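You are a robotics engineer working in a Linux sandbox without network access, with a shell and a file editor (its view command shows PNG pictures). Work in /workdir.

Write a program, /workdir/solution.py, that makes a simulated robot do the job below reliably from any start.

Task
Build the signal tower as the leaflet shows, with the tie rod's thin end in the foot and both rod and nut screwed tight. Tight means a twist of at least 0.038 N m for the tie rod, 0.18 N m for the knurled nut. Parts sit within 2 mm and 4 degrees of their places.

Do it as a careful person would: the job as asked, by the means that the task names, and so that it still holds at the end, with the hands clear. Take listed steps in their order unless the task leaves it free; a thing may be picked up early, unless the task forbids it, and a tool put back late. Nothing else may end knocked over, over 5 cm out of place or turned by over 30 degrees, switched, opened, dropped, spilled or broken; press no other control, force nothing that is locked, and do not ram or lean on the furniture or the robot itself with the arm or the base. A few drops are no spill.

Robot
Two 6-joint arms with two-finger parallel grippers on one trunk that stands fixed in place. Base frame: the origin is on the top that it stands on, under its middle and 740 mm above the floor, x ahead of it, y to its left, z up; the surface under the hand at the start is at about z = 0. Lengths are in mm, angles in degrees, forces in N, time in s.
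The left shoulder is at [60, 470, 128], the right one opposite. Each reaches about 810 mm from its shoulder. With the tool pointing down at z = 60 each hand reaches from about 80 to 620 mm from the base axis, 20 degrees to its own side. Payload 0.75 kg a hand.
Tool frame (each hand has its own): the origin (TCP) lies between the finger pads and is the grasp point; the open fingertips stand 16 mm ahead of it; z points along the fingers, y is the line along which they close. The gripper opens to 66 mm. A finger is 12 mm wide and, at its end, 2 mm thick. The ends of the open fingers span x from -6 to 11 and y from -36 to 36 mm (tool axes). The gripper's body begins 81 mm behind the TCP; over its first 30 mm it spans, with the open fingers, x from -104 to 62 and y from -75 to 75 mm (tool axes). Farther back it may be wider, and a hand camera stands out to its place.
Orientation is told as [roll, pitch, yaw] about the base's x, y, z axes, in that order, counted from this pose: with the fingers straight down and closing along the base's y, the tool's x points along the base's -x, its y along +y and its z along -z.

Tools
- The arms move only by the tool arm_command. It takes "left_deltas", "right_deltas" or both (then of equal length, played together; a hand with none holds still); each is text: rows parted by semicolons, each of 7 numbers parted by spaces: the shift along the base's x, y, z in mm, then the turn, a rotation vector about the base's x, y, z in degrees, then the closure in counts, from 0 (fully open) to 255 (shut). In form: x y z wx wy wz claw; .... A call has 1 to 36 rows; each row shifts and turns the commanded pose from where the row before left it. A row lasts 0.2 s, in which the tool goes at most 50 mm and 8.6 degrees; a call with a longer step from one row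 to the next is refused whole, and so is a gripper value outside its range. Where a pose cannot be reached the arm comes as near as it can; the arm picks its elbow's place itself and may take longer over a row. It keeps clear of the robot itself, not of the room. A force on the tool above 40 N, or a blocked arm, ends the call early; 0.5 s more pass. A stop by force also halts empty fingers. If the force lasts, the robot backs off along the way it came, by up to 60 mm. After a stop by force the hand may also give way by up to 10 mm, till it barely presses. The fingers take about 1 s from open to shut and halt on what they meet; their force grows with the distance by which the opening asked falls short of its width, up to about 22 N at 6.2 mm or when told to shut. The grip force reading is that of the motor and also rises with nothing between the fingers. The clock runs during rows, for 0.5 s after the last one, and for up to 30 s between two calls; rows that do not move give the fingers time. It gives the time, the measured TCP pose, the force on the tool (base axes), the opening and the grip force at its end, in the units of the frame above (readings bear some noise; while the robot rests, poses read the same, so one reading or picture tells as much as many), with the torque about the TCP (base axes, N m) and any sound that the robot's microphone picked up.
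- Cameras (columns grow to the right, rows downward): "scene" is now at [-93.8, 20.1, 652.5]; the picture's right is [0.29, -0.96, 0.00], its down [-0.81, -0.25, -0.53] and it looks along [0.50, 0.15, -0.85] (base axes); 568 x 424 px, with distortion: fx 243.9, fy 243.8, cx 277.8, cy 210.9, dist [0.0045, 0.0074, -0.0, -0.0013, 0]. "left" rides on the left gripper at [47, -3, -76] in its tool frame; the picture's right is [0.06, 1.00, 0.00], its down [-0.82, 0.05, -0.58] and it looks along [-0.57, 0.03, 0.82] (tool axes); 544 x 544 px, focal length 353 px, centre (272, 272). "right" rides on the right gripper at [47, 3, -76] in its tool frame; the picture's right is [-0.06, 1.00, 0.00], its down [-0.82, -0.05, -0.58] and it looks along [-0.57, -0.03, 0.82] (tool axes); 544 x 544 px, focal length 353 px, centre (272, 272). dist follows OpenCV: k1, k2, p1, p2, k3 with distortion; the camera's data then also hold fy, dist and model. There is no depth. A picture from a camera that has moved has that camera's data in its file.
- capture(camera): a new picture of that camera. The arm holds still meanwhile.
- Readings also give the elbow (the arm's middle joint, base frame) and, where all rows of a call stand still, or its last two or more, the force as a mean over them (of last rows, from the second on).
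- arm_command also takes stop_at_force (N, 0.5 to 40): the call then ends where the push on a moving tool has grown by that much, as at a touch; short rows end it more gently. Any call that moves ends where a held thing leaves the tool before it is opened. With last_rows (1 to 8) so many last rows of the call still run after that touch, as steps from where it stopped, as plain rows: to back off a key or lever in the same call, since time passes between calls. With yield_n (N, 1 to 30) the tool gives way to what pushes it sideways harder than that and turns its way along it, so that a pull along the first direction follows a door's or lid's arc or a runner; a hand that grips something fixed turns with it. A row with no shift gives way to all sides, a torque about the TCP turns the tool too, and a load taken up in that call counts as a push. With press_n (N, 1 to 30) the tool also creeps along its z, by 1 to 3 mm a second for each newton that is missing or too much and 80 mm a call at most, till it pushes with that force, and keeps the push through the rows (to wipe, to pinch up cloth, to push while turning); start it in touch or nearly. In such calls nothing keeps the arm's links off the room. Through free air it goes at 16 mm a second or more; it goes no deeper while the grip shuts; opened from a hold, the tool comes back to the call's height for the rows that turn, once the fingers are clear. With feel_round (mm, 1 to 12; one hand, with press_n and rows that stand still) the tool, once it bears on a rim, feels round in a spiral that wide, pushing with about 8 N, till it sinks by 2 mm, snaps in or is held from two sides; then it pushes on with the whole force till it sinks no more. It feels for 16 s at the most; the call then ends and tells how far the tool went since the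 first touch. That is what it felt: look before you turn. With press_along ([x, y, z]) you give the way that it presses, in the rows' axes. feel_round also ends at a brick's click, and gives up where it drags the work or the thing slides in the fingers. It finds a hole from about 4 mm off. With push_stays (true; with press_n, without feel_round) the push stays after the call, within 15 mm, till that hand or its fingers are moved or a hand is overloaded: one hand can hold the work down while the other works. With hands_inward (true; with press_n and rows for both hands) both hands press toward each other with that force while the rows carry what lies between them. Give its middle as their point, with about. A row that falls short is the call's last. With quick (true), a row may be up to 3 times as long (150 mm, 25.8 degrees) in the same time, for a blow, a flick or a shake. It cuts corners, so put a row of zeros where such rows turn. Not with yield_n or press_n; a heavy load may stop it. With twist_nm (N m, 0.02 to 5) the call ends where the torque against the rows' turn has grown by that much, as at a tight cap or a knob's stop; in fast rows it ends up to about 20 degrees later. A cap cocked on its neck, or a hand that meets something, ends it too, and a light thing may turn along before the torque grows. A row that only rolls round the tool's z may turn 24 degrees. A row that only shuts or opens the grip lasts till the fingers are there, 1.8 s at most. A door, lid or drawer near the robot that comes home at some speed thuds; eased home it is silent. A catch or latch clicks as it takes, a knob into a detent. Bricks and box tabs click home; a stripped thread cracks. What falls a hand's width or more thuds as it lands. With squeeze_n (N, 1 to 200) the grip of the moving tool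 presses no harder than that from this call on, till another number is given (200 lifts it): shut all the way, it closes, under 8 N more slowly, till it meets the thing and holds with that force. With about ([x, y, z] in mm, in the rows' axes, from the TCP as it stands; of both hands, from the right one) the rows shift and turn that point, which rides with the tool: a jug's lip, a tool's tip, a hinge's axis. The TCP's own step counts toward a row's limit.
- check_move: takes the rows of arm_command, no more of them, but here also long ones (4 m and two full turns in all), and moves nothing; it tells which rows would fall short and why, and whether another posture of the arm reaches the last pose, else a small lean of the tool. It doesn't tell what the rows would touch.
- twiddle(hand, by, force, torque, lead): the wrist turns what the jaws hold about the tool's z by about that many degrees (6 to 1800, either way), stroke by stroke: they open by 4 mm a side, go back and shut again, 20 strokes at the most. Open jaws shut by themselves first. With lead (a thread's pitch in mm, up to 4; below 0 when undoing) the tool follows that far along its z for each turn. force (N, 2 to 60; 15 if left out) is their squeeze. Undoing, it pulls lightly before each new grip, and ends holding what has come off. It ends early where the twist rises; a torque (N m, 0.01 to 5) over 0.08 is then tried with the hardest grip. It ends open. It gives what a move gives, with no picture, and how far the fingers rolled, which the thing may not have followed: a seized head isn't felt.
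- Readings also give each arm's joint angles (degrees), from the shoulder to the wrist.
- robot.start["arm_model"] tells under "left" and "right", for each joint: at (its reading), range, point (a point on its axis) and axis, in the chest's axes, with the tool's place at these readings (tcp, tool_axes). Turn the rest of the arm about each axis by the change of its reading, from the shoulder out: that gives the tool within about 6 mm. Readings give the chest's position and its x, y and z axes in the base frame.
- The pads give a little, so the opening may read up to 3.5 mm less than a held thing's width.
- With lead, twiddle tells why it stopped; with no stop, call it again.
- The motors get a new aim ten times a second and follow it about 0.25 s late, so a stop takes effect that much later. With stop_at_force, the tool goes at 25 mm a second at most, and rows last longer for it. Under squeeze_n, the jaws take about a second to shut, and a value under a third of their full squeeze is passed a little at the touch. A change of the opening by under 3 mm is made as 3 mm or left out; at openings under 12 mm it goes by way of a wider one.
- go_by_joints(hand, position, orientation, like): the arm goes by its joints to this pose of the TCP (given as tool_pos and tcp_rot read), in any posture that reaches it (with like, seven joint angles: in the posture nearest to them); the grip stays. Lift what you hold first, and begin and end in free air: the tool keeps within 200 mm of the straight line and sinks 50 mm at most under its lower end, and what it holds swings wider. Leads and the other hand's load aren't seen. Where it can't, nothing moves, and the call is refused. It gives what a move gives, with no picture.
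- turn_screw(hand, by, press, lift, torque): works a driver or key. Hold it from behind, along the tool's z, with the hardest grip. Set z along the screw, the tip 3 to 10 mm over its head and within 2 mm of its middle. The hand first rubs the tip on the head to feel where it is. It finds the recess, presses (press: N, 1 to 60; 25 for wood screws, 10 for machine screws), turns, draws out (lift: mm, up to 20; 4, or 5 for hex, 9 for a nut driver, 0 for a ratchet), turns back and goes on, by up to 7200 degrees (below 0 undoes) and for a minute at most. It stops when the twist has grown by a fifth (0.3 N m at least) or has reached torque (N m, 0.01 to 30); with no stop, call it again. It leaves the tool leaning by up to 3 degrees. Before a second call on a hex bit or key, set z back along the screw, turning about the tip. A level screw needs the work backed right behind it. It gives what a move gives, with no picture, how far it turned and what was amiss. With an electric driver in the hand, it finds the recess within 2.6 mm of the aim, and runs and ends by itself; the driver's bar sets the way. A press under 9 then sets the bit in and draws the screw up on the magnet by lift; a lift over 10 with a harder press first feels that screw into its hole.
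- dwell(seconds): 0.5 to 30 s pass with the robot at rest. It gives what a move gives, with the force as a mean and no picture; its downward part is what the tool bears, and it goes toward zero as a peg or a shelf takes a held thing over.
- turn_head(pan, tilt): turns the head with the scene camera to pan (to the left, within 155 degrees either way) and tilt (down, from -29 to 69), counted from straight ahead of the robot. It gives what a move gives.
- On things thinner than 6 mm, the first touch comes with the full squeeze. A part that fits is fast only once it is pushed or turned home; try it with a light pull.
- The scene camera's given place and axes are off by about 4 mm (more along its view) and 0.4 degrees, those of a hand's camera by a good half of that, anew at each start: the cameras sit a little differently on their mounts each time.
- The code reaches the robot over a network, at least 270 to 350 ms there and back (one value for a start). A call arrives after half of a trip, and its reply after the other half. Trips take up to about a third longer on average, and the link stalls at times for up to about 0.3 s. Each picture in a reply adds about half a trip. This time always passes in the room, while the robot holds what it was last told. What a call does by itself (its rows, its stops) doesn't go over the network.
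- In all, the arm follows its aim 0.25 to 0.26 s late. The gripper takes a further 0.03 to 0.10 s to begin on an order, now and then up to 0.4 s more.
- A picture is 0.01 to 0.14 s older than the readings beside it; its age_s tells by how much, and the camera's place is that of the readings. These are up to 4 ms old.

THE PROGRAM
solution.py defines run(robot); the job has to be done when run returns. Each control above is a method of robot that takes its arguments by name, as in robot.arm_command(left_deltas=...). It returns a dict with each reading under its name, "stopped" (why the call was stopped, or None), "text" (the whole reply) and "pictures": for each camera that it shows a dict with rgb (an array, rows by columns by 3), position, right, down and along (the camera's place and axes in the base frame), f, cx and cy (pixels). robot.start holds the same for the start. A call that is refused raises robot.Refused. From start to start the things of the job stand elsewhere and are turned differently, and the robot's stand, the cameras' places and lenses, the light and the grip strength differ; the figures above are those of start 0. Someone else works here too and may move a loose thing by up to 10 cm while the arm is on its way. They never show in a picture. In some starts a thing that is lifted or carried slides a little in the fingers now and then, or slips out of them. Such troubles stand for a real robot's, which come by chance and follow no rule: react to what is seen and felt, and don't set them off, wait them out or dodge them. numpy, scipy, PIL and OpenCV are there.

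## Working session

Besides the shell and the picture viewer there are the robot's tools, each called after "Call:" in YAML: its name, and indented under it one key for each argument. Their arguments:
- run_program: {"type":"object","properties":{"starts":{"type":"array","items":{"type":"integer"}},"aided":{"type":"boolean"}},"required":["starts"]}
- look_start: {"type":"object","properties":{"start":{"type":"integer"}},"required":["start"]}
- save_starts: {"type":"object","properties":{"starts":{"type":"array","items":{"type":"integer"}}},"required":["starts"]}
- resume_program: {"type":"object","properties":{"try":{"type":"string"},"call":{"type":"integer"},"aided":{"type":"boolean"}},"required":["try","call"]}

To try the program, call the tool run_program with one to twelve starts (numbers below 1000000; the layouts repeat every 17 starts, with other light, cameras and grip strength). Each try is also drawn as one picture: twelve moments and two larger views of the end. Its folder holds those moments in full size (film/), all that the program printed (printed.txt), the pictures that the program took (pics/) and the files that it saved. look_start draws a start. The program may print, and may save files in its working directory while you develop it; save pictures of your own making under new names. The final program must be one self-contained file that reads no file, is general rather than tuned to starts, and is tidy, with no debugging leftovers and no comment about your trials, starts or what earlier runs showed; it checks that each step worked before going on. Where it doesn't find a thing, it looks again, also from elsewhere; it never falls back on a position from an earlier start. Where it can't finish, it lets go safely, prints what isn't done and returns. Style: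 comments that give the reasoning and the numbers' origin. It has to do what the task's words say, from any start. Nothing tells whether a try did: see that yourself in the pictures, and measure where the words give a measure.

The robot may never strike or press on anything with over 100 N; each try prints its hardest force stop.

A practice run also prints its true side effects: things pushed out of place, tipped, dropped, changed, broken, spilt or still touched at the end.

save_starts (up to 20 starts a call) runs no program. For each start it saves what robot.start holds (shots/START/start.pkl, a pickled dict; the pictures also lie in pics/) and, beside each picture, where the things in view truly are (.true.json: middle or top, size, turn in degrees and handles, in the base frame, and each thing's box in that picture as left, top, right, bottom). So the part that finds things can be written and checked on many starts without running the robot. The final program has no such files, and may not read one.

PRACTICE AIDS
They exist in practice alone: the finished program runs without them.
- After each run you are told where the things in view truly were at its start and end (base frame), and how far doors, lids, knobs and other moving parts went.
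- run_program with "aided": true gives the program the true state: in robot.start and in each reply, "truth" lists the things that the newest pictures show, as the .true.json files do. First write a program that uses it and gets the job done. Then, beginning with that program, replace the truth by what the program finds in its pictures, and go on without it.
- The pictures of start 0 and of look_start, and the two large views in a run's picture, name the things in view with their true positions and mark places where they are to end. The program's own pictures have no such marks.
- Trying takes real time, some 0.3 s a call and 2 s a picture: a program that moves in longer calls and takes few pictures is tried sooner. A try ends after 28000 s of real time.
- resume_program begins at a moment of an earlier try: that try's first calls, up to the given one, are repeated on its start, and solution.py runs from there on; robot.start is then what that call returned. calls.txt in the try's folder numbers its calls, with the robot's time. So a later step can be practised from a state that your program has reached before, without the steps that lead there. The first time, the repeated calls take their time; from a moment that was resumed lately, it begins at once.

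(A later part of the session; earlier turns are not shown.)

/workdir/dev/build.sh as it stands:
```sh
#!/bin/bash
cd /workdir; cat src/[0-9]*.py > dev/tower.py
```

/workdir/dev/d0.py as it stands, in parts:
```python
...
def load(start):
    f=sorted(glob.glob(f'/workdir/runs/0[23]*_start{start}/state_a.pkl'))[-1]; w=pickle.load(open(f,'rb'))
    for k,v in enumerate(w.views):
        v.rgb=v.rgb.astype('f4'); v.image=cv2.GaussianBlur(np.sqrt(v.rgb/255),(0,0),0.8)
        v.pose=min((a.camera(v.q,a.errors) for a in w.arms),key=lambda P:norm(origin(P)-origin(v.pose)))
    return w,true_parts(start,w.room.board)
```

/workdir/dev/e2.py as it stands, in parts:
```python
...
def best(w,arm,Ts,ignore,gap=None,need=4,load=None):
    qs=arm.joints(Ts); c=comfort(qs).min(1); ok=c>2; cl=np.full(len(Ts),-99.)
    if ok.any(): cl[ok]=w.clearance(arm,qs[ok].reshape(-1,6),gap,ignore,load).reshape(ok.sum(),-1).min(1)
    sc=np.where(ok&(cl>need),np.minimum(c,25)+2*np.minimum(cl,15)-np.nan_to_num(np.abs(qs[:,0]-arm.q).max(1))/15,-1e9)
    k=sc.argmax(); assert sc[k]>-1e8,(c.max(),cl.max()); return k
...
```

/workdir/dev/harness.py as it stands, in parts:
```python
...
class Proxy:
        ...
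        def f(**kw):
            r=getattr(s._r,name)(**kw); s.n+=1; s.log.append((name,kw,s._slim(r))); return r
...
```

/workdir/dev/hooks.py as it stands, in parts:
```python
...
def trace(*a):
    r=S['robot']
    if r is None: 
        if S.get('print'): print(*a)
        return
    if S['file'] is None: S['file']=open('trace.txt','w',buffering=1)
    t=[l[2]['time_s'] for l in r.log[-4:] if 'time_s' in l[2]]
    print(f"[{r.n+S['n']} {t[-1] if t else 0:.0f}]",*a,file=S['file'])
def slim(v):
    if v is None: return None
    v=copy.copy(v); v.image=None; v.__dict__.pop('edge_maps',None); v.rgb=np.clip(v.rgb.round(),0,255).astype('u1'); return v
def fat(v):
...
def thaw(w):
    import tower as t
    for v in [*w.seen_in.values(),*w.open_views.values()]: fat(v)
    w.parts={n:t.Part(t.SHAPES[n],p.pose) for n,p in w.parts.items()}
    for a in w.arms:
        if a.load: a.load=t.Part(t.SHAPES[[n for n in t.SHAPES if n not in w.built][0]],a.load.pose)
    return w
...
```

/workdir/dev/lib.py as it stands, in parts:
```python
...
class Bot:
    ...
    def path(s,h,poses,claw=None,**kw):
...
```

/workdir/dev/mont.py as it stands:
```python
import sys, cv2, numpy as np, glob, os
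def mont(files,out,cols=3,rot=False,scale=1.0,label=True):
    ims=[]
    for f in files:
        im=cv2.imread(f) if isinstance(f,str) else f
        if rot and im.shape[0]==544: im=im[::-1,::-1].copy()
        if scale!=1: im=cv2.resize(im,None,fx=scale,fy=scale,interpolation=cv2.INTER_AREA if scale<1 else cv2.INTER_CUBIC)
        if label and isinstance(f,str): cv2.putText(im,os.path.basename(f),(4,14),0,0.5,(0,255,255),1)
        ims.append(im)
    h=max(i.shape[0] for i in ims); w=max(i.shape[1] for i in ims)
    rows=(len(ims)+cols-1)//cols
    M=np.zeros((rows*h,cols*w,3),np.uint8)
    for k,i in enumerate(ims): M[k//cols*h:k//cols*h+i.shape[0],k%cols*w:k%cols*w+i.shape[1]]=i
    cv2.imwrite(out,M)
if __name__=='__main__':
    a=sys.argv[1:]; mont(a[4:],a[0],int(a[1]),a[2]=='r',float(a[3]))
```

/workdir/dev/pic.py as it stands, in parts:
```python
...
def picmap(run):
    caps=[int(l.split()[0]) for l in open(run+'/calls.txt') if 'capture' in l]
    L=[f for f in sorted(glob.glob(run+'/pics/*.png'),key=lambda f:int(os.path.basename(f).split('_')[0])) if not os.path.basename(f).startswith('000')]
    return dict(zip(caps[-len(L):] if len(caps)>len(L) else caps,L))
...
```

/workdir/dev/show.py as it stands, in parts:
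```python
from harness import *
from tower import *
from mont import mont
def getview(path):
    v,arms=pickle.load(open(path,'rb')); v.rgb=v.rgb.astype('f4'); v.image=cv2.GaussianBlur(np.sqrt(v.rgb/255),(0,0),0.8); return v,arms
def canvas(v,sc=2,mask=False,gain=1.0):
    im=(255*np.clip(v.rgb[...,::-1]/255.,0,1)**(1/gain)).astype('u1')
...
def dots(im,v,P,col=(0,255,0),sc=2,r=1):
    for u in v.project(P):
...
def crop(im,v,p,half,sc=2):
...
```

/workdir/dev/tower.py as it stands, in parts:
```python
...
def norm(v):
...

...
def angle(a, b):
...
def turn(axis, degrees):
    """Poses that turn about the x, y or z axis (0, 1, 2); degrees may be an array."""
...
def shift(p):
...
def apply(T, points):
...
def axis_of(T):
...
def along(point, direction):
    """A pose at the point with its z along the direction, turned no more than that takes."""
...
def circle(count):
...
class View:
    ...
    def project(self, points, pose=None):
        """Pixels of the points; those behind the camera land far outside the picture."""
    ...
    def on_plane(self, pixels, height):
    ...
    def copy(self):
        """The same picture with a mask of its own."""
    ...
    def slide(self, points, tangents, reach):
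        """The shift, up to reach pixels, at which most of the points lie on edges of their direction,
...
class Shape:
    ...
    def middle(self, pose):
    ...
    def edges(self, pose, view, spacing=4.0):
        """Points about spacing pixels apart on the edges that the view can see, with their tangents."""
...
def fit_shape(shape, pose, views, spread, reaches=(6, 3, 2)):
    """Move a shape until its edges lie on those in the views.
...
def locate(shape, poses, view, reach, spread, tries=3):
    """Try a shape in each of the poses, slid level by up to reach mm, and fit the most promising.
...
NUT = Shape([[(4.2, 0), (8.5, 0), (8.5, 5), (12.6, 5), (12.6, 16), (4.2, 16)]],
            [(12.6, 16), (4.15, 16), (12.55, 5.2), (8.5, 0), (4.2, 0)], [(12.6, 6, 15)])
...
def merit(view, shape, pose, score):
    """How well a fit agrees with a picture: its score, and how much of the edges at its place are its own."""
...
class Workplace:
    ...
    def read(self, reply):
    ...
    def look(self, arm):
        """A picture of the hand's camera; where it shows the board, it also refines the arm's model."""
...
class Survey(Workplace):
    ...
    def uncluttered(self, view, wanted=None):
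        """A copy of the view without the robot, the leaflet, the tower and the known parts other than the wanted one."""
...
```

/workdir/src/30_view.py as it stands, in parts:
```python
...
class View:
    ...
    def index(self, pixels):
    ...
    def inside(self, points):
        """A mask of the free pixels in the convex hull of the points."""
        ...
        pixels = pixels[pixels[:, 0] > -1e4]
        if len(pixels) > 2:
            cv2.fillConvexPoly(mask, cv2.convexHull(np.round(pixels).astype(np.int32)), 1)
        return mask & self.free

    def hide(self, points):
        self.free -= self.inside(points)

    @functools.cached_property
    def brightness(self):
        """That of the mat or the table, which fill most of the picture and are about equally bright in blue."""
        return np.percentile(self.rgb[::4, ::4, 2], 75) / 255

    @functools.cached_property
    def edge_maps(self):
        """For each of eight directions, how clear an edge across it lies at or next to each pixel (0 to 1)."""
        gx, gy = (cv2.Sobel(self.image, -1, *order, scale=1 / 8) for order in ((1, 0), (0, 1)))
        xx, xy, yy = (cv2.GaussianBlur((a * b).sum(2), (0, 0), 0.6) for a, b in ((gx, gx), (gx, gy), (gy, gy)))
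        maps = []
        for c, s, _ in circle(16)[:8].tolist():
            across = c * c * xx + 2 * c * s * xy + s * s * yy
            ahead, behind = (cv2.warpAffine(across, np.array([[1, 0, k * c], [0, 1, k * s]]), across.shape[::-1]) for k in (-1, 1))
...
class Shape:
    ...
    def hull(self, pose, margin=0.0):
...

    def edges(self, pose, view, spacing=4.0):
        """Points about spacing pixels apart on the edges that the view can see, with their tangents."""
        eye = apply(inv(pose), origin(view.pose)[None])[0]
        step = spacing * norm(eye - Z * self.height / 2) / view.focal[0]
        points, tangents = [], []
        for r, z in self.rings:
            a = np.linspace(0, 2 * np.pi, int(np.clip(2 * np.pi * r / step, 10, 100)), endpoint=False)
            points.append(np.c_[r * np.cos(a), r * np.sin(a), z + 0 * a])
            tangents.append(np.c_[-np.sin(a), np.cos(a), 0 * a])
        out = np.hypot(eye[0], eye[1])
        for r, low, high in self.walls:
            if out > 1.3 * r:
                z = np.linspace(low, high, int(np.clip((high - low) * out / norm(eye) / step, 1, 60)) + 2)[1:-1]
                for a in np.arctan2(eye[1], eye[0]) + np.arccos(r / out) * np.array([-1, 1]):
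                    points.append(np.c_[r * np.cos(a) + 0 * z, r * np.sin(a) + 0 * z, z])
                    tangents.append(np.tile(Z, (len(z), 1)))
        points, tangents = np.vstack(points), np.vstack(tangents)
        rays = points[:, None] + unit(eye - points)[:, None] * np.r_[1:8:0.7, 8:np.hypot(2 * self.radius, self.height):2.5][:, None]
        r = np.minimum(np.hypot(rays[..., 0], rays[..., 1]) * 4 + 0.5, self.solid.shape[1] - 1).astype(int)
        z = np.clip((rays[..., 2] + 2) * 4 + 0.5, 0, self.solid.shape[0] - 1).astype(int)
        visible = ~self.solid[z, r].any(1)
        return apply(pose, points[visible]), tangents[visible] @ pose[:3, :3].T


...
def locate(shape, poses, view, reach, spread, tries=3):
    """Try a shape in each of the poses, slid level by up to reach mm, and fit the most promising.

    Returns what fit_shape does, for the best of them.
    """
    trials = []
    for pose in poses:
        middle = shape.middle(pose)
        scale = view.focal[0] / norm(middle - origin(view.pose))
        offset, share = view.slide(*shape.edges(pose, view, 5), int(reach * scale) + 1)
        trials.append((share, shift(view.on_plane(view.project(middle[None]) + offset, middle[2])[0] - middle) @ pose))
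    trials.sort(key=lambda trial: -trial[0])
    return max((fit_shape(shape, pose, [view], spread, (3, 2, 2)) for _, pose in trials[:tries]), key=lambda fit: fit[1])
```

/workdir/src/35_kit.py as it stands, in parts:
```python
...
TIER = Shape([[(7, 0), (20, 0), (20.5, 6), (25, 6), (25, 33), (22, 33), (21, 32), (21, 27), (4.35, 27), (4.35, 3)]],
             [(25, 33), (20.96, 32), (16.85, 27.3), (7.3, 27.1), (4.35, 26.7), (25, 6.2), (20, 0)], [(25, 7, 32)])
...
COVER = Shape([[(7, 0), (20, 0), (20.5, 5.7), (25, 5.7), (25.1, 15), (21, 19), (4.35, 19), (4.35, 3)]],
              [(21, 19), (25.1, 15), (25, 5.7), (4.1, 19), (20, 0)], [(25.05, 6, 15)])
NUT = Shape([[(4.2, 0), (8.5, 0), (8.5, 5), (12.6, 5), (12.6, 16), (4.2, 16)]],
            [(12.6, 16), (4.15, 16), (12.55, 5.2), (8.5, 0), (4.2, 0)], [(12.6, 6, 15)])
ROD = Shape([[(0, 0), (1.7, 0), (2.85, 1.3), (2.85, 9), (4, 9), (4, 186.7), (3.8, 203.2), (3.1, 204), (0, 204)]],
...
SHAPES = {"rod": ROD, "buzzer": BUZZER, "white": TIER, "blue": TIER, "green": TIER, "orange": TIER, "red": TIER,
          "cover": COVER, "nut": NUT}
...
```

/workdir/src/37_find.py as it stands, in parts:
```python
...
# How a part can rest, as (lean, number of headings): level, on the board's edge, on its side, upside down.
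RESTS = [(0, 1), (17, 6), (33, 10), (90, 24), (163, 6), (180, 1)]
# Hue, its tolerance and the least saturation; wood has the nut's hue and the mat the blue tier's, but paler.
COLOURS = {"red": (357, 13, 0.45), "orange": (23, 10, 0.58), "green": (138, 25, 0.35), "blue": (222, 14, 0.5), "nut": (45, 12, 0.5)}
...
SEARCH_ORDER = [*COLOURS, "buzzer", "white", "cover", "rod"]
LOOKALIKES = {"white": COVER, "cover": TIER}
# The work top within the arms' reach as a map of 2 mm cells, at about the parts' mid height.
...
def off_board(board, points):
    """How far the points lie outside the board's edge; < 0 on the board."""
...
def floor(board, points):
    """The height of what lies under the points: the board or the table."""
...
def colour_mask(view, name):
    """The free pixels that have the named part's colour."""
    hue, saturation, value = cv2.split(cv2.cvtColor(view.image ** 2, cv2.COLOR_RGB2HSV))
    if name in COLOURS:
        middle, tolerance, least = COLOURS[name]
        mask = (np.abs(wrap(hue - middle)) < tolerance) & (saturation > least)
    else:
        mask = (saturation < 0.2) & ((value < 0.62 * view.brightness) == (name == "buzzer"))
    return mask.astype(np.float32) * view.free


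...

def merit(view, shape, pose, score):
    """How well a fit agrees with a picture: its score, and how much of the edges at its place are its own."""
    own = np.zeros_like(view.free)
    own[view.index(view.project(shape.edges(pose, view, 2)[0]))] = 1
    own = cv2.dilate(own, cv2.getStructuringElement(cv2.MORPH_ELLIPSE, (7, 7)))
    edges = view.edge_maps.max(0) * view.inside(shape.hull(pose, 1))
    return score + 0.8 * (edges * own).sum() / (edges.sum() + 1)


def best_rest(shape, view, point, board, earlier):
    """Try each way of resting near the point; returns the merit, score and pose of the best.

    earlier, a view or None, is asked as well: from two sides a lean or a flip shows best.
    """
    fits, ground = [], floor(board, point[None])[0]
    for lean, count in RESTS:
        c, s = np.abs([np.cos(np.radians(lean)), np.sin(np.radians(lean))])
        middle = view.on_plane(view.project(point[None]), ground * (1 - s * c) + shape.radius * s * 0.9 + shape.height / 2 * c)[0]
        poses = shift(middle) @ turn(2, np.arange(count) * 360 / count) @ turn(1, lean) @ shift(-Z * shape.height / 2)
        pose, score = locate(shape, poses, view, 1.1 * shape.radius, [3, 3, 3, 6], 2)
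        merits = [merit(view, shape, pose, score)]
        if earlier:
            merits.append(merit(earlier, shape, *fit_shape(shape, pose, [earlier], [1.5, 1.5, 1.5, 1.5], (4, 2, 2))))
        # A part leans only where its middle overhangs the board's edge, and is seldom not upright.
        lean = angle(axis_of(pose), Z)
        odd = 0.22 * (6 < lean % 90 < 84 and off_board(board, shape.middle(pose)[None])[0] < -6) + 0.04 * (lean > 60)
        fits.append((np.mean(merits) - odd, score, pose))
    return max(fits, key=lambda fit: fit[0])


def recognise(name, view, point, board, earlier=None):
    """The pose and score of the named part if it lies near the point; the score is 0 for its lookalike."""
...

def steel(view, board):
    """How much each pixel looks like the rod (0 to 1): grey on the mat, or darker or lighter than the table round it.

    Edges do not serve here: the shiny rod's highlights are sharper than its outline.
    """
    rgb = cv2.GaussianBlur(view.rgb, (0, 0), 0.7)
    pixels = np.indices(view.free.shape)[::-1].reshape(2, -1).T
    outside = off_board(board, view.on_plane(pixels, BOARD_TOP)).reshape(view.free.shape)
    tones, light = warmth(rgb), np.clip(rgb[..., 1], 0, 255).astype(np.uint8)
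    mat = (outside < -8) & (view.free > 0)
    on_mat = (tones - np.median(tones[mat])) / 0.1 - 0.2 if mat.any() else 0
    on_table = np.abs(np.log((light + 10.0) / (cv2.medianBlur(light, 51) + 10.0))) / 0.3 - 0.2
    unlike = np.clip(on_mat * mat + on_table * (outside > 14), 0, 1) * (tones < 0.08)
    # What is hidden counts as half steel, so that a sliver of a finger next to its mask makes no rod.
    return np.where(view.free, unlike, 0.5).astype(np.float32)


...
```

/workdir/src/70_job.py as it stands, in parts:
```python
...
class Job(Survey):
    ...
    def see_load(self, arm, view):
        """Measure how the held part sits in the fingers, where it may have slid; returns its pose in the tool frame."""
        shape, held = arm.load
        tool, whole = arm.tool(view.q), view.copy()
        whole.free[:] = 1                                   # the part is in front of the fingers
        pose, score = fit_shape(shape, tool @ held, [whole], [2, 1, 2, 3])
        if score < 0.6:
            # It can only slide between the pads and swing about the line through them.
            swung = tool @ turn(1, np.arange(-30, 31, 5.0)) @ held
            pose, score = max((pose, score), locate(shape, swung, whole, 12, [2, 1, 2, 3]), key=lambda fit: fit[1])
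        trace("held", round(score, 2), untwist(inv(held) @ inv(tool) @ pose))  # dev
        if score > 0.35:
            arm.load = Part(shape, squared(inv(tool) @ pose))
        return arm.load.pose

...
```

View /tmp/m.png

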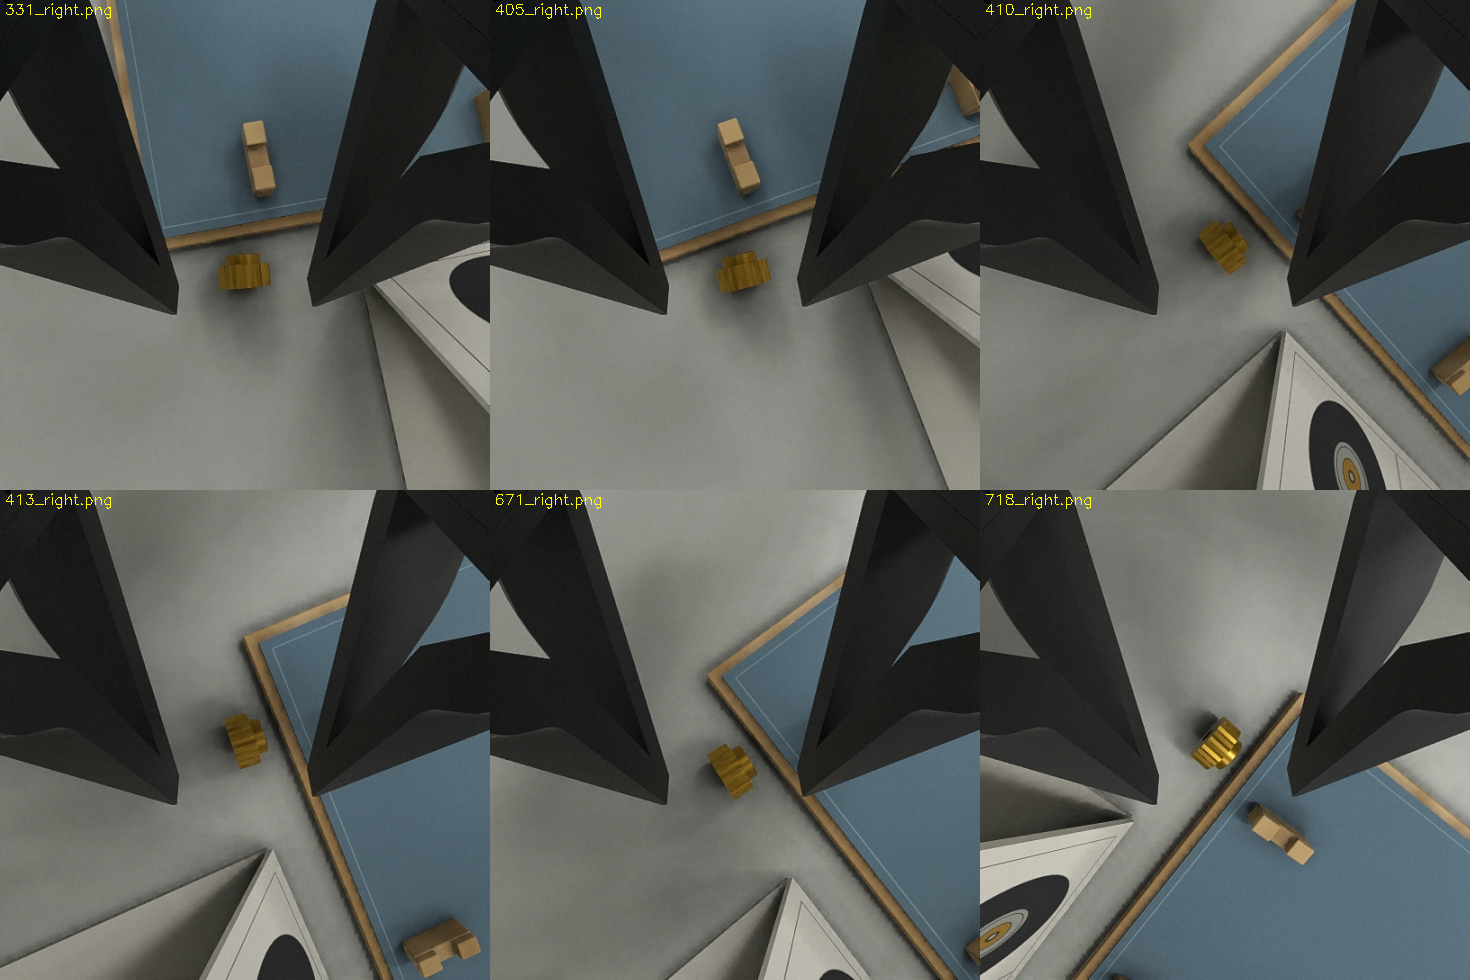

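```bash
cd /workdir; sh dev/build.sh; cat > dev/replay.py <<'E'
from show import *
import hooks, json, tower, pic
class Fake:
    class Refused(Exception): pass
    def __init__(s): s.pic=None
    def capture(s,camera): return {'pictures':{camera:s.pic}}
def state(run,name):
    w=hooks.thaw(pickle.load(open(f'{run}/state_{name}.pkl','rb'))); w.robot=Fake(); return w
def picture(f):
    d=json.load(open(f[:-4]+'.json')); d['rgb']=cv2.imread(f)[...,::-1].copy(); return d
_logs={}
def view_at(w,run,call):
    if run not in _logs: _logs[run]=(pickle.load(open(run+'/log.pkl','rb')),pic.picmap(run))
    log,m=_logs[run]; k=call
    while 'left_tool_pos' not in log[k][2]: k-=1
    w.read(log[k][2]); f=m[call]; w.robot.pic=picture(f)
    arm=w.arms['right' in os.path.basename(f)]
    return w.look(arm)
E
cat > dev/n1.py <<'E'
from replay import *
run='runs/031_start5'; w=state(run,'cover'); P=w.parts['nut'].pose; ims=[]
print(json.load(open(pic.picmap(run)[286][:-4]+'.json')))
for c in (286,355,360,363,610,655):
    v=view_at(w,run,c); u=w.uncluttered(v,'nut')
    p,s=fit_shape(NUT,P,[v],[3,3,3,6]); p2,s2=fit_shape(NUT,P,[u],[3,3,3,6])
    print(c,v.registered,s,s2,NUT.middle(p),axis_of(p))
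    im=canvas(u,4,True,1.3); dots(im,v,NUT.edges(p,v)[0],sc=4); ims.append(crop(im,v,NUT.middle(P),220,4))
mont(ims,'/tmp/m.png',3)
E
python3 dev/n1.py
```

```text
{'position': [469.4, -217.5, 172.4], 'right': [-0.2495, -0.9664, -0.0623], 'down': [-0.9634, 0.2412, 0.1164], 'along': [-0.0974, 0.0891, -0.9912], 'f': 353.3, 'cx': 272.0, 'cy': 272.0, 'age_s': 0.046}
286 False 0.8627450980392157 0.8627450980392157 [ 469.  -198.3   13.2] [ 1.  -0.1 -0. ]
355 False 0.8623853211009175 0.8623853211009175 [ 469.1 -198.1   13.1] [ 1.  -0.1 -0. ]
360 True 0.7168141592920354 0.7168141592920354 [ 469.1 -200.1   12.8] [ 1.  -0.1  0. ]
363 True 0.9181818181818182 0.9181818181818182 [ 469.5 -198.4   13.7] [ 1.  -0.1  0. ]
610 True 0.9363636363636364 0.9363636363636364 [ 469.4 -198.3   14.6] [ 1.  -0.1  0. ]
655 True 0.7254901960784313 0.7254901960784313 [ 468.9 -198.4    9.4] [ 1.  -0.1  0. ]
```

View /tmp/m.png

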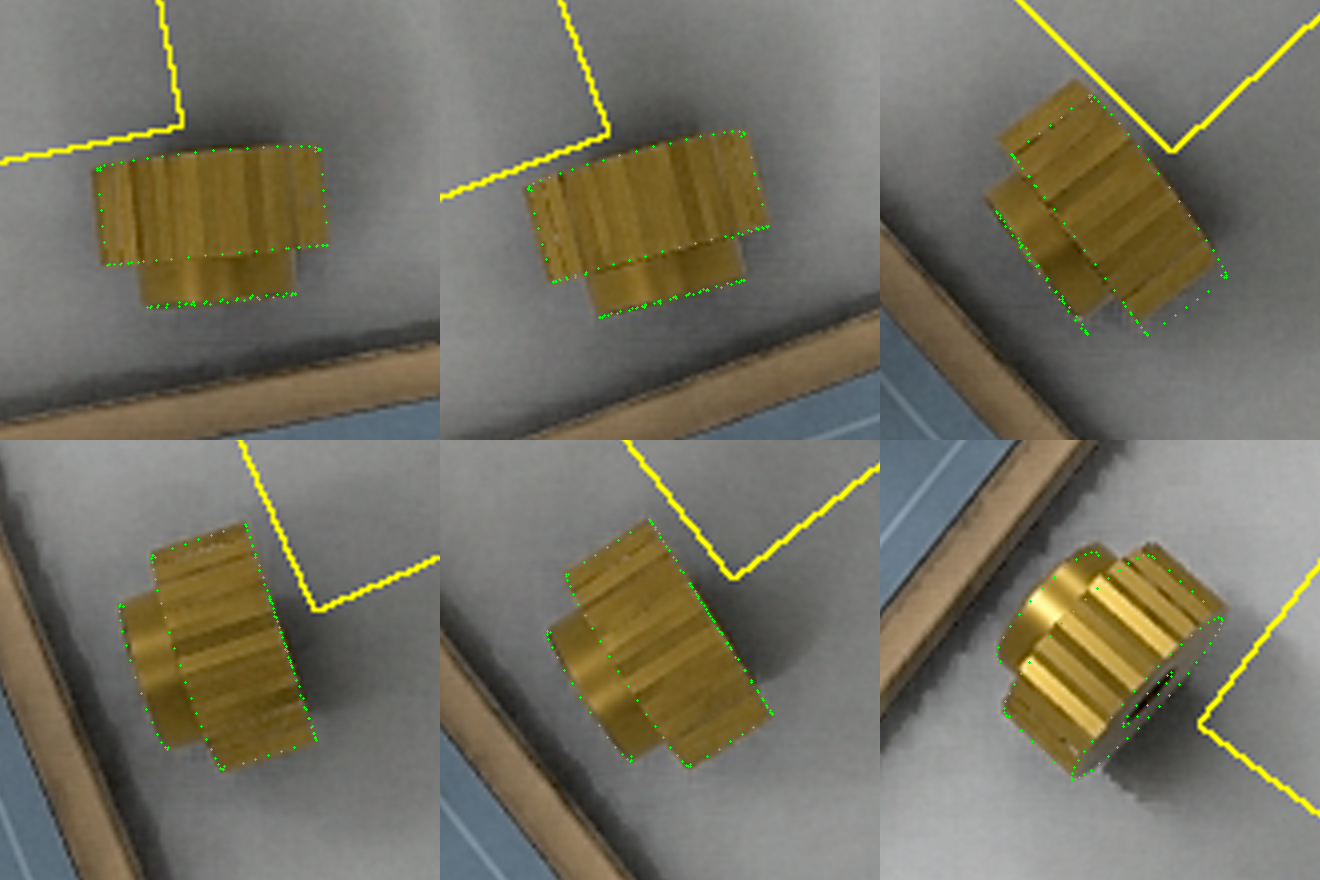

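```bash
cd /workdir; cat > dev/n2.py <<'E'
from replay import *
run='runs/031_start5'; w=state(run,'cover'); P=w.parts['nut'].pose; ims=[]; board=w.room.board; shape=NUT
for c in (286,355,360):
    view=w.uncluttered(view_at(w,run,c),'nut'); point=NUT.middle(P); ground=0
    for lean,count in RESTS[3:5]:
        c_, s = np.abs([np.cos(np.radians(lean)), np.sin(np.radians(lean))])
        middle = view.on_plane(view.project(point[None]), ground * (1 - s * c_) + shape.radius * s * 0.9 + shape.height / 2 * c_)[0]
        poses = shift(middle) @ turn(2, np.arange(count) * 360 / count) @ turn(1, lean) @ shift(-Z * shape.height / 2)
        out=[]
        for pose in poses:
            off,share=view.slide(*shape.edges(pose,view,5),31); out.append((round(float(share),2),tuple(off.tolist())))
        print(c,lean,out)
        p,s=locate(shape,poses,view,14,[3,3,3,6],2); print('  ',s,merit(view,shape,p,s))
    print('direct',merit(view,shape,*fit_shape(shape,P,[view],[3,3,3,6])))
E
python3 dev/n2.py
```

```text
286 90 [(0.5, (31, 31)), (0.43, (22, 31)), (0.15, (20, -11)), (0.18, (8, 1)), (0.27, (-6, -11)), (0.36, (-10, -14)), (0.37, (7, -10)), (0.34, (-5, 7)), (0.14, (7, -11)), (0.16, (18, 0)), (0.19, (15, -3)), (0.37, (14, 28)), (0.36, (-1, 17)), (0.31, (-1, 31)), (0.16, (23, 18)), (0.21, (-13, -7)), (0.22, (17, -1)), (0.34, (1, 5)), (0.39, (-5, -6)), (0.32, (-9, -3)), (0.15, (14, 0)), (0.14, (-13, -1)), (0.23, (31, 10)), (0.36, (31, 29))]
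   0.3786407766990291 0.7571918128184902
286 163 [(0.29, (-1, -4)), (0.3, (-2, -1)), (0.35, (-2, -6)), (0.3, (0, -3)), (0.31, (-4, -6)), (0.32, (0, -2))]
   0.44339622641509435 1.0416508474439945
direct 1.2717012979236304
355 90 [(0.56, (18, 31)), (0.34, (-15, 28)), (0.28, (-4, 26)), (0.17, (20, -15)), (0.32, (2, -2)), (0.37, (2, 10)), (0.38, (5, -11)), (0.24, (18, -4)), (0.2, (16, -3)), (0.18, (7, -9)), (0.25, (9, 25)), (0.39, (14, 27)), (0.51, (3, 17)), (0.27, (30, 31)), (0.26, (-8, 31)), (0.15, (-3, -2)), (0.32, (-7, 1)), (0.32, (2, 8)), (0.36, (-5, 0)), (0.22, (6, -3)), (0.18, (2, -13)), (0.16, (-9, -16)), (0.28, (23, 28)), (0.41, (23, 28))]
   0.5963302752293578 1.0218346914566985
355 163 [(0.32, (-1, -5)), (0.36, (-1, -1)), (0.36, (2, -7)), (0.38, (-1, -4)), (0.34, (3, -8)), (0.34, (1, -1))]
   0.4716981132075472 1.0762006123110934
direct 1.289723533829418
360 90 [(0.57, (-24, 29)), (0.38, (-26, 25)), (0.23, (-26, 5)), (0.21, (12, 5)), (0.31, (-2, -17)), (0.34, (0, -10)), (0.37, (-10, -1)), (0.28, (-9, 1)), (0.21, (13, -3)), (0.19, (11, -6)), (0.28, (7, 4)), (0.32, (-13, 31)), (0.55, (-10, 15)), (0.37, (-31, 2)), (0.22, (-30, 26)), (0.25, (2, 6)), (0.31, (1, -4)), (0.33, (0, -12)), (0.33, (-20, -9)), (0.25, (-13, -2)), (0.2, (-10, 10)), (0.19, (11, 3)), (0.27, (6, 0)), (0.36, (-30, 20))]
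   0.5 0.9267447292804718
360 163 [(0.35, (0, -7)), (0.34, (11, 0)), (0.36, (5, -4)), (0.35, (1, -6)), (0.38, (1, -9)), (0.32, (-1, -6))]
   0.5656565656565656 1.0939517846011153
direct 1.1076912869394353
```

```bash
cd /workdir; cat > dev/n3.py <<'E'
from replay import *
import re
run='runs/031_start5'; w=state(run,'cover'); P=w.parts['nut'].pose; board=w.room.board
calls=[int(re.match(r'\[(\d+)',l).group(1)) for l in open(run+'/trace.txt') if 'confirm nut' in l]
views=[w.uncluttered(view_at(w,run,c),'nut') for c in calls]
pickle.dump(([hooks.slim(v) for v in views],P,board,hooks.slim(w.seen_in['nut'])),open('/tmp/nutviews.pkl','wb'))
E
python3 dev/n3.py
cat > dev/n4.py <<'E'
from replay import *
views,P,board,early=pickle.load(open('/tmp/nutviews.pkl','rb')); hooks.fat(early)
T=shift([469.2,-198.3,12.6])@along(np.zeros(3),axis_of(P))@shift(-Z*8); rng=np.random.default_rng(0); t=time.time(); out=[]
for v in views:
    hooks.fat(v)
    p,s=tower.recognise('nut',v,NUT.middle(T)+rng.normal(size=3)*[3,3,0],board,None)
    out.append((round(float(s),2),int(angle(axis_of(p),axis_of(T))),int(norm(NUT.middle(p)-NUT.middle(T)))))
print(out,sum(o[1]<8 and o[2]<4 for o in out),len(out),(time.time()-t)/len(views))
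E
python3 dev/n4.py
python3 - <<'E'
import re
f='/workdir/src/37_find.py'; s=open(f).read()
s=s.replace("(90, 24)","(90, 60)").replace("[3, 3, 3, 6], 2)","[3, 3, 3, 6], 2 + count // 12)")
open(f,'w').write(s)
E
sh dev/build.sh; python3 dev/n4.py
```

```text
[(0.48, 97, 3), (0.64, 170, 7), (0.47, 89, 6), (0.5, 101, 5), (0.82, 3, 0), (0.45, 99, 4), (0.45, 94, 5), (0.9, 2, 1), (0.72, 4, 3), (0.35, 90, 3), (0.66, 3, 0), (0.87, 3, 0), (0.51, 101, 5), (0.42, 91, 4), (0.5, 75, 2), (0.47, 81, 2), (0.43, 91, 6), (0.41, 92, 6), (0.43, 98, 3), (0.45, 100, 3), (0.89, 2, 0), (0.46, 98, 4), (0.53, 96, 3), (0.44, 100, 4), (0.74, 2, 0), (0.46, 83, 2), (0.44, 90, 8), (0.71, 172, 10), (0.44, 79, 2), (0.5, 91, 8), (0.41, 92, 8)] 7 31 0.48615770186147383
[(0.84, 2, 0), (0.87, 2, 0), (0.89, 2, 0), (0.92, 2, 1), (0.91, 2, 1), (0.89, 2, 0), (0.89, 177, 5), (0.9, 2, 1), (0.9, 3, 0), (0.87, 177, 5), (0.73, 2, 0), (0.94, 176, 5), (0.75, 2, 1), (0.82, 2, 1), (0.77, 2, 1), (0.88, 2, 0), (0.89, 2, 1), (0.93, 177, 5), (0.93, 3, 2), (0.85, 2, 0), (0.91, 2, 1), (0.88, 2, 0), (0.53, 96, 3), (0.89, 2, 0), (0.74, 2, 0), (0.88, 2, 1), (0.85, 2, 1), (0.81, 2, 1), (0.9, 2, 0), (0.91, 2, 1), (0.89, 2, 0)] 26 31 0.6309166108408282
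```

```bash
cd /workdir; python3 - <<'E'
f='/workdir/src/37_find.py'; s=open(f).read()
old=s[s.index("def merit("):s.index("def steel(")]
new='''def merit(view, name, pose, score):
    """How well a fit agrees with a picture: its score, how much of the edges at its place are its
    own, and how little of its colour lies beside it."""
    shape, own = SHAPES[name], np.zeros_like(view.free)
    own[view.index(view.project(shape.edges(pose, view, 2)[0]))] = 1
    own = cv2.dilate(own, cv2.getStructuringElement(cv2.MORPH_ELLIPSE, (7, 7)))
    edges = view.edge_maps.max(0) * view.inside(shape.hull(pose, 1))
    colour = colour_mask(view, name) * view.inside(shape.hull(pose, 6)) * (name in COLOURS)
    stray = (colour * (1 - view.inside(shape.outline(pose)))).sum() / (colour.sum() + 1)
    return score + 0.8 * (edges * own).sum() / (edges.sum() + 1) - stray


def best_rest(name, view, point, board, earlier):
    """Try each way of resting near the point; returns the merit, score and pose of the best.

    earlier, a view or None, is asked as well: from two sides a lean or a flip shows best.
    """
    fits, shape, ground = [], SHAPES[name], floor(board, point[None])[0]
    for lean, count in RESTS:
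        c, s = np.abs([np.cos(np.radians(lean)), np.sin(np.radians(lean))])
        middle = view.on_plane(view.project(point[None]), ground * (1 - s * c) + shape.radius * s * 0.9 + shape.height / 2 * c)[0]
        poses = shift(middle) @ turn(2, np.arange(count) * 360 / count) @ turn(1, lean) @ shift(-Z * shape.height / 2)
        for pose, score in locate(shape, poses, view, 1.1 * shape.radius, [3, 3, 3, 6], 2 + count // 12):
            merits = [merit(view, name, pose, score)]
            if earlier:
                merits.append(merit(earlier, name, *fit_shape(shape, pose, [earlier], [1.5, 1.5, 1.5, 1.5], (4, 2, 2))))
            # A part leans only where its middle overhangs the board's edge, and is seldom not upright.
            lean = angle(axis_of(pose), Z)
            odd = 0.22 * (6 < lean % 90 < 84 and off_board(board, shape.middle(pose)[None])[0] < -6) + 0.04 * (lean > 60)
            fits.append((np.mean(merits) - odd, score, pose))
    return max(fits, key=lambda fit: fit[0])


def recognise(name, view, point, board, earlier=None):
    """The pose and score of the named part if it lies near the point; the score is 0 for its lookalike."""
    own, score, pose = best_rest(name, view, point, board, earlier)
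    if score > 0.4 and name in LOOKALIKES and best_rest(LOOKALIKES[name], view, point, board, earlier)[0] > own:
        score = 0.0
    return pose, score


'''
s=s.replace(old,new).replace('LOOKALIKES = {"white": COVER, "cover": TIER}','LOOKALIKES = {"white": "cover", "cover": "white"}')
s=s.replace("""    hue, saturation, value = cv2.split(cv2.cvtColor(view.image ** 2, cv2.COLOR_RGB2HSV))
""","""    hue, saturation, value = view.hsv
""")
open(f,'w').write(s)
f='/workdir/src/30_view.py'; s=open(f).read()
s=s.replace('''    @functools.cached_property
    def edge_maps(self):''','''    @functools.cached_property
    def hsv(self):
        return cv2.split(cv2.cvtColor(self.image ** 2, cv2.COLOR_RGB2HSV))

    @functools.cached_property
    def edge_maps(self):''')
s=s.replace('''    def edges(self, pose, view, spacing=4.0):''','''    def outline(self, pose):
        """Points whose hull is the tightest round the part."""
        return apply(pose, np.vstack([circle(24) * r + Z * z for r, z in np.vstack(self.sections)]))

    def edges(self, pose, view, spacing=4.0):''')
s=s.replace('''    Returns what fit_shape does, for the best of them.
''','''    Returns their poses and scores.
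''').replace('''    return max((fit_shape(shape, pose, [view], spread, (3, 2, 2)) for _, pose in trials[:tries]), key=lambda fit: fit[1])''','''    return [fit_shape(shape, pose, [view], spread, (3, 2, 2)) for _, pose in trials[:tries]]''')
open(f,'w').write(s)
f='/workdir/src/60_survey.py'; s=open(f).read()
s=s.replace("max((pose, score), locate(","max((pose, score), *locate(")
open(f,'w').write(s)
f='/workdir/src/70_job.py'; s=open(f).read()
s=s.replace("max((pose, score), locate(","max((pose, score), *locate(")
open(f,'w').write(s)
f='/workdir/src/35_kit.py'; s=open(f).read()
s=s.replace("[(12.6, 6, 15)])","[(12.6, 6, 15), (8.5, 0.5, 4.5)])")
open(f,'w').write(s)
f='/workdir/dev/hooks.py'; s=open(f).read()
s=s.replace("v.__dict__.pop('edge_maps',None);","v.__dict__.pop('edge_maps',None); v.__dict__.pop('hsv',None);")
open(f,'w').write(s)
E
sh dev/build.sh; python3 dev/n4.py; cat dev/o1.py dev/d0.py
```

```text
[(0.86, 2, 1), (0.88, 2, 0), (0.89, 2, 1), (0.94, 2, 1), (0.92, 2, 1), (0.86, 2, 0), (0.92, 2, 1), (0.93, 2, 1), (0.88, 3, 0), (0.87, 2, 0), (0.73, 2, 0), (0.88, 3, 0), (0.75, 2, 1), (0.86, 2, 1), (0.78, 2, 1), (0.88, 2, 0), (0.92, 2, 2), (0.91, 2, 0), (0.94, 2, 2), (0.86, 2, 0), (0.9, 2, 1), (0.89, 2, 0), (0.5, 96, 3), (0.89, 2, 0), (0.78, 2, 0), (0.91, 2, 1), (0.87, 2, 1), (0.82, 2, 1), (0.92, 2, 1), (0.93, 2, 1), (0.93, 2, 1)] 30 31 0.38285361566851217
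from d0 import *
import hooks, tower
def job(s):
    w,T=load(s); w.seen_in={}; w.hint=None; w.rod_is_sure=False; w.done=[]; w.parts={}
    for v in w.open_views.values(): hooks.fat(v)
    for k, point in enumerate(apply(w.room.board, np.array(RESTS_AT))): w.room.things[f"rest {k}"] = (along(point + Z * 20, X @ w.room.board[:3, :3].T), 8, -17, 17)
    return w,T
if __name__=='__main__':
  for s in range(int(sys.argv[1]),17,2):
    w,T=job(s); t0=time.process_time(); w.scan(w.views[:14]); t1=time.process_time()-t0; m=w.missing(); sure=w.rod_is_sure
    for v in w.views[14:]: w.scan([v])
    bad=[(n,int(norm(p.shape.middle(p.pose)-T[n][0])),int(angle(axis_of(p.pose),Z)),int(T[n][1])) for n,p in w.parts.items() if norm(p.shape.middle(p.pose)-T[n][0])>4 or (n!='rod' and abs(angle(axis_of(p.pose),Z)-T[n][1])>6)]
    print(s,'missing',m,'->',w.missing(),'sure',sure,w.rod_is_sure,axis_of(w.parts['rod'].pose).round(1) if 'rod' in w.parts else None,'bad',bad,round(t1),round(time.process_time()-t0),flush=True)
    w.views=None; pickle.dump((hooks.frozen(w),T),open(f'/tmp/job{s}.pkl','wb'))
from lp import *
import time
NAMES={'buzzer':'buzzer','tower cover':'cover','knurled nut':'nut','tie rod':'rod',**{c+' lamp tier':c for c in ('white','blue','green','orange','red')}}
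def true_parts(start,board):
    T={}
    for k in range(start%17,34,17):
        for f in glob.glob(f'/workdir/shots/{k}/pics/*.true.json'):
            for x in json.load(open(f))['things']: T[x['name']]=x
    B=np.array(T['tie rod']['centre'])-[106,-178,25]; W=board@shift(-B)
    return {NAMES[n]:(apply(W,np.array([x['centre']]))[0],x['tilt']) for n,x in T.items() if n in NAMES}
def load(start):
    f=sorted(glob.glob(f'/workdir/runs/0[23]*_start{start}/state_a.pkl'))[-1]; w=pickle.load(open(f,'rb'))
    for k,v in enumerate(w.views):
        v.rgb=v.rgb.astype('f4'); v.image=cv2.GaussianBlur(np.sqrt(v.rgb/255),(0,0),0.8)
        v.pose=min((a.camera(v.q,a.errors) for a in w.arms),key=lambda P:norm(origin(P)-origin(v.pose)))
    return w,true_parts(start,w.room.board)
```

```bash
cd /workdir; export OMP_NUM_THREADS=1 OPENBLAS_NUM_THREADS=1; (python3 dev/o1.py 0 > /tmp/o0.txt 2>&1 &  python3 dev/o1.py 1 > /tmp/o1.txt 2>&1; wait); cat /tmp/o0.txt /tmp/o1.txt; for s in 3 5 10; do echo == $s; grep -E "lower|stroke|rod 0|Trace" runs/031_start$s/trace.txt | cut -c1-130 | awk '/stroke/ && / None$/ && $5>290 {next} {print}' | grep -vE "lower (253|246)" ; done
```

```text
0 missing [] -> [] sure True True [-0. -1.  0.] bad [] 6 6
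2 missing [] -> [] sure True True [-0. -1.  0.] bad [('red', 4, 1, 0)] 6 6
4 missing [] -> [] sure True True [-0. -1.  0.] bad [] 8 8
6 missing [] -> [] sure True True [-0. -1.  0.] bad [] 6 6
8 missing [] -> [] sure True True [ 0. -1.  0.] bad [] 6 6
10 missing [] -> [] sure True True [-0. -1.  0.] bad [] 6 6
12 missing [] -> [] sure True True [-0. -1.  0.] bad [] 7 7
14 missing [] -> [] sure True True [-0. -1.  0.] bad [('buzzer', 3, 11, 22)] 9 9
16 missing [] -> [] sure True True [-0. -1.  0.] bad [] 7 7
1 missing [] -> [] sure True True [-0. -1.  0.] bad [] 6 6
3 missing [] -> [] sure True True [ 0. -1.  0.] bad [] 6 6
5 missing [] -> [] sure True True [-0. -1.  0.] bad [] 6 6
7 missing [] -> [] sure True True [-0. -1.  0.] bad [] 7 7
9 missing [] -> [] sure True True [ 0. -1.  0.] bad [] 6 6
11 missing [] -> [] sure True True [-0. -1.  0.] bad [('white', 6, 178, 0)] 6 6
13 missing [] -> [] sure True True [-0. -1.  0.] bad [] 7 7
15 missing [] -> [] sure False True [-0. -1.  0.] bad [] 8 8
== 3
[39 83] confirm rod 0.56 [0.1 0.  0. ] True
[49 105]   rod 0.91 [-1.2  0.3  0.8  0.1 -0.3 -0. ] tip [ 0.9  0.7 31.9]
[55 111]   rod 0.91 [ 0.1  0.1 -0.2 -0.  -0.1  0. ] tip [0.5 0.9 5.5]
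[57 0]   rod 0.91 [ 0.  -0.   0.1 -0.   0.  -0. ] tip [0.7 1.  5.9]
[59 0]   rod 0.91 [-0.2 -0.2  0.  -0.   0.   0. ] tip [1.  1.1 6. ]
[62 117]   rod 0.9 [ 0.9  1.1  0.4  0.6 -0.4  0. ] tip [ 0.2  0.1 -2.7]
[99 231] stroke rod 101 6.8 [ -0.5  -0.2 211.3] -0.05 stopped in row 8 (right hand): the torque grew by the amount
[102 238] stroke rod 32 6.8 [  0.1   0.4 211. ] -0.06 stopped in row 10 (right hand): the torque grew by the amoun
[124 281] lower 233 [0.7 0.1 0.4] [-0.2, 0.1, 1.9] None
[125 289] lower 56 [-0.9  0.1  3.8] [-4.0, -4.5, 5.1] None
[126 291] lower 45 [-0.2  0.5  2.8] [-7.6, -7.9, 9.6] None
[151 342] lower 233 [-0.2  0.5  1.2] [4.0, -6.8, 1.3] None
[152 350] lower 83 [1.  0.6 2. ] [0.4, -2.3, 2.1] None
[153 352] lower 72 [ 1.3 -0.5  3.7] [0.0, 0.8, 4.6] None
[170 388] lower 233 [ 0.  -0.4 -0.1] [-0.1, 1.3, 1.7] None
[171 394] lower 110 [-0.2 -0.2  1. ] [0.1, -2.9, 2.5] None
[172 395] lower 99 [-0.1  0.1  2.8] [-1.2, -4.1, 5.8] None
[193 435] lower 233 [ 0.7 -0.2 -1. ] [0.9, 0.0, 0.9] None
[194 440] lower 137 [-0.   0.3  1.6] [1.9, -1.2, 2.6] None
[195 442] lower 126 [-0.1 -1.3  2.7] [1.9, -2.2, 4.9] None
[211 479] lower 233 [ 0.1  0.2 -2.2] [1.0, -1.8, 2.2] None
[212 483] lower 164 [1.  1.1 2.3] [-0.2, -3.3, 2.2] None
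[213 484] lower 153 [1.5 0.9 2.7] [-0.8, 1.5, 4.9] None
[231 520] lower 233 [0.4 0.6 4.8] [1.1, -7.0, 2.3] None
[239 536] lower 233 [ 0.  -0.4  2.2] [1.3, -5.1, 1.5] None
[240 539] lower 191 [-0.5  0.4 -1.6] [0.4, -2.4, 3.0] None
[241 540] lower 180 [ 0.9 -0.5  3.2] [0.1, -0.2, 6.2] None
[264 596] lower 233 [-0.6  1.5  1.2] [3.1, -7.4, 1.5] None
[265 598] lower 218 [-0.6  0.9  2.2] [4.7, -6.9, 1.3] None
[266 599] lower 207 [-0.4  0.4  2.8] [1.7, -0.4, 3.5] None
[286 637] lower 236 [0.1 0.2 1.7] [1.5, -0.9, 4.9] None
[321 753] stroke nut 54 24.5 [ -2.7  -0.8 252.6] -0.15 stopped in row 6 (right hand): the torque grew by the amount
[324 762] stroke nut 40 24.5 [ -0.7  -1.1 252.2] 0.09 None
[327 772] stroke nut 34 24.5 [ -1.4  -1.6 250.8] -0.19 stopped in row 11 (right hand): the torque grew by the amoun
== 5
[39 81] confirm rod 0.57 [-0. -0. -0.] True
[52 108]   rod 0.85 [ 0.5 -0.2 -2.3 -0.1  0.1 -0. ] tip [ 1.5  1.3 29.4]
[63 121]   rod 0.92 [-0.5  0.1  0.2  0.1 -0.1 -0. ] tip [-1.8 -1.   2.4]
[67 124]   rod 0.9 [ 0.4  0.2 -0.3  0.  -0.  -0. ] tip [ 0.5 -1.3  5.4]
[77 135]   rod 0.95 [ 0.  -0.1 -0.1 -0.   0.1  0. ] tip [0.2 0.4 4.8]
[80 138]   rod 0.91 [ 0.4  0.2  0.7  0.3 -0.3 -0. ] tip [-0.  -0.  -2.8]
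[116 259] stroke rod 57 6.8 [ -0.1  -0.  212. ] -0.07 stopped in row 6 (left hand): the torque grew by the amount 
[119 268] stroke rod 40 6.8 [ -1.   -0.9 210.1] 0.08 None
[122 273] stroke rod 2 6.8 [ -1.1   0.1 209.7] -0.12 stopped in row 4 (left hand): the torque grew by the amount 
[144 316] lower 233 [-0.5  0.3  1.4] [4.2, 5.5, 1.5] None
[145 324] lower 56 [-1.1  0.4  0.1] [0.3, -0.3, 2.1] None
[146 326] lower 45 [-0.3  1.4  2.2] [-0.4, -3.1, 4.4] None
[165 363] lower 233 [-1.1 -0.3  1.1] [2.6, -2.5, 0.5] None
[166 370] lower 83 [1.4 0.2 1. ] [0.0, -0.5, 1.5] None
[167 372] lower 72 [ 0.5 -1.   3.5] [0.2, 4.7, 6.8] None
[186 413] lower 233 [-0.7  1.  -3.1] [-1.1, 1.4, 1.9] None
[187 419] lower 110 [-0.8  1.4  0.6] [-1.4, 1.2, 2.4] None
[188 421] lower 99 [-0.8  1.3  2.6] [-2.5, -1.2, 5.9] None
[206 464] lower 233 [-1.  -0.1 -0.2] [0.7, 0.3, 1.8] None
[207 469] lower 137 [-0.1 -0.4  1.7] [-0.7, -0.3, 1.8] None
[208 470] lower 126 [ 0.1 -0.8  2.5] [-4.7, 3.4, 8.1] None
[228 507] lower 233 [ 2.2 -0.9  6.9] [-2.7, 0.5, 10.2] None
[238 524] lower 233 [-0.4  0.6  0.3] [-1.0, -0.7, 1.2] None
[239 528] lower 164 [0.1 0.  0.8] [-1.7, -0.8, 2.5] None
[240 530] lower 153 [-0.2 -0.8  3. ] [-3.9, 1.7, 6.7] None
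[258 574] lower 233 [-1.4 -0.1 -0.4] [3.4, 5.7, 0.7] None
[259 577] lower 191 [0.1 0.5 0.6] [0.0, 1.6, 2.4] None
[260 579] lower 180 [-1.2  1.4  1.1] [1.0, -0.4, 2.9] None
[276 617] lower 233 [0.2 0.  0.3] [0.5, 0.3, 1.2] None
[277 619] lower 218 [-0.3 -0.   0.4] [0.1, -2.3, 1.9] None
[278 621] lower 207 [ 0.5 -1.7  4. ] [0.7, 0.3, 7.4] None
[760 1958] Traceback (most recent call last):
== 10
[40 90] confirm rod 0.56 [-0.5  0.   0. ] True
[50 111]   rod 0.81 [-1.   0.9  0.7  0.2  0.   0. ] tip [-3.1  3.3 30.6]
[61 123]   rod 0.87 [ 0.3 -0.4 -0.  -0.1 -0.1  0. ] tip [-1.2  1.9  5. ]
[63 0]   rod 0.87 [-0.  -0.2 -0.2 -0.  -0.  -0. ] tip [-1.2  1.9  5.2]
[65 0]   rod 0.86 [-0.2  0.1  0.1 -0.   0.  -0. ] tip [-1.   2.2  5.6]
[68 128]   rod 0.9 [ 1.7 -0.9  0.2 -0.4 -0.9 -0. ] tip [ 0.5  3.4 -0.1]
[74 134]   rod 0.9 [-0.7  0.5  0.1  0.1  0.3  0. ] tip [-1.   2.5  4.6]
[77 137]   rod 0.87 [-0.1 -0.1  0.1  0.  -0.1 -0. ] tip [-1.2  1.8  5.1]
[79 0]   rod 0.86 [-0.  -0.1 -0.1 -0.  -0.  -0. ] tip [-1.2  1.6  5. ]
[82 141]   rod 0.9 [ 2.5 -0.6 -0.1 -0.3 -1.   0. ] tip [ 0.3  0.2 -2.5]
[118 254] stroke rod 80 7.0 [ -0.3   0.1 214.1] -0.12 stopped in row 8 (left hand): the torque grew by the amount 
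[121 260] stroke rod 15 6.7 [  0.5  -0.3 214.1] -0.09 stopped in row 6 (left hand): the torque grew by the amount 
[144 304] lower 233 [ 0.4 -0.2 -3.2] [0.3, -1.9, 2.9] None
[145 312] lower 56 [ 0.7 -0.5  0.4] [0.6, -9.0, 5.6] None
[146 314] lower 45 [0.7 1.5 5.7] [-1.1, -12.0, 12.7] None
[168 359] lower 233 [ 2.3 -2.6 11.1] [-1.7, -0.2, 9.2] None
[177 373] lower 233 [-0.9  0.2  0.5] [0.0, 1.5, 2.6] None
[178 380] lower 83 [-0.   0.5  1.8] [-4.2, 5.5, 4.5] None
[179 382] lower 72 [0.3 0.3 3.4] [-4.8, 5.6, 9.1] None
[198 420] lower 233 [-0.2  0.1  0.8] [0.6, 0.3, 2.5] None
[199 426] lower 110 [ 0.3 -0.6  0.6] [0.3, 0.3, 1.1] None
[200 428] lower 99 [ 0.3 -0.2  2.7] [1.3, -3.6, 3.9] None
[218 467] lower 233 [ 0.1 -0.4  0.8] [1.7, 2.4, 3.0] None
[219 472] lower 137 [0.6 0.4 1.4] [1.0, 0.6, 2.7] None
[220 474] lower 126 [ 0.3 -0.8  3.2] [0.1, 4.4, 6.8] None
[238 509] lower 233 [-0.4 -0.3  0.6] [0.7, 1.0, 1.1] None
[239 513] lower 164 [ 0.7 -0.1  0.7] [0.5, 0.4, 1.7] None
[240 514] lower 153 [ 0.2 -0.3  2.7] [2.5, 2.0, 7.8] None
[264 559] lower 233 [-0.3  0.4  1. ] [0.9, 2.2, 3.8] None
[265 561] lower 191 [ 0.1 -0.4  1.1] [0.7, 3.4, 3.7] None
[266 563] lower 180 [-0.2 -0.3  3.1] [0.7, 5.0, 6.2] None
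[286 606] lower 233 [ 0.1 -0.   7.1] [2.8, 2.0, 5.0] None
[294 620] lower 233 [ 0.  -0.3  1.4] [0.8, -1.1, 3.3] None
[295 621] lower 218 [0.3 0.3 1.6] [0.7, -2.4, 6.1] None
[296 623] lower 207 [0.3 0.5 2.6] [1.4, -1.6, 6.8] None
[334 706] lower 236 [ 0.4 -1.4  1.6] [2.1, 6.4, 0.8] None
[373 831] stroke nut 55 24.1 [ -0.2   1.3 251.8] -0.15 stopped in row 6 (left hand): the torque grew by the amount 
[376 840] stroke nut 39 24.8 [ -0.2   0.6 251.1] 0.26 None
[379 846] stroke nut 7 24.4 [ -0.6   2.3 252.1] -0.13 stopped in row 4 (left hand): the torque grew by the amount 
```

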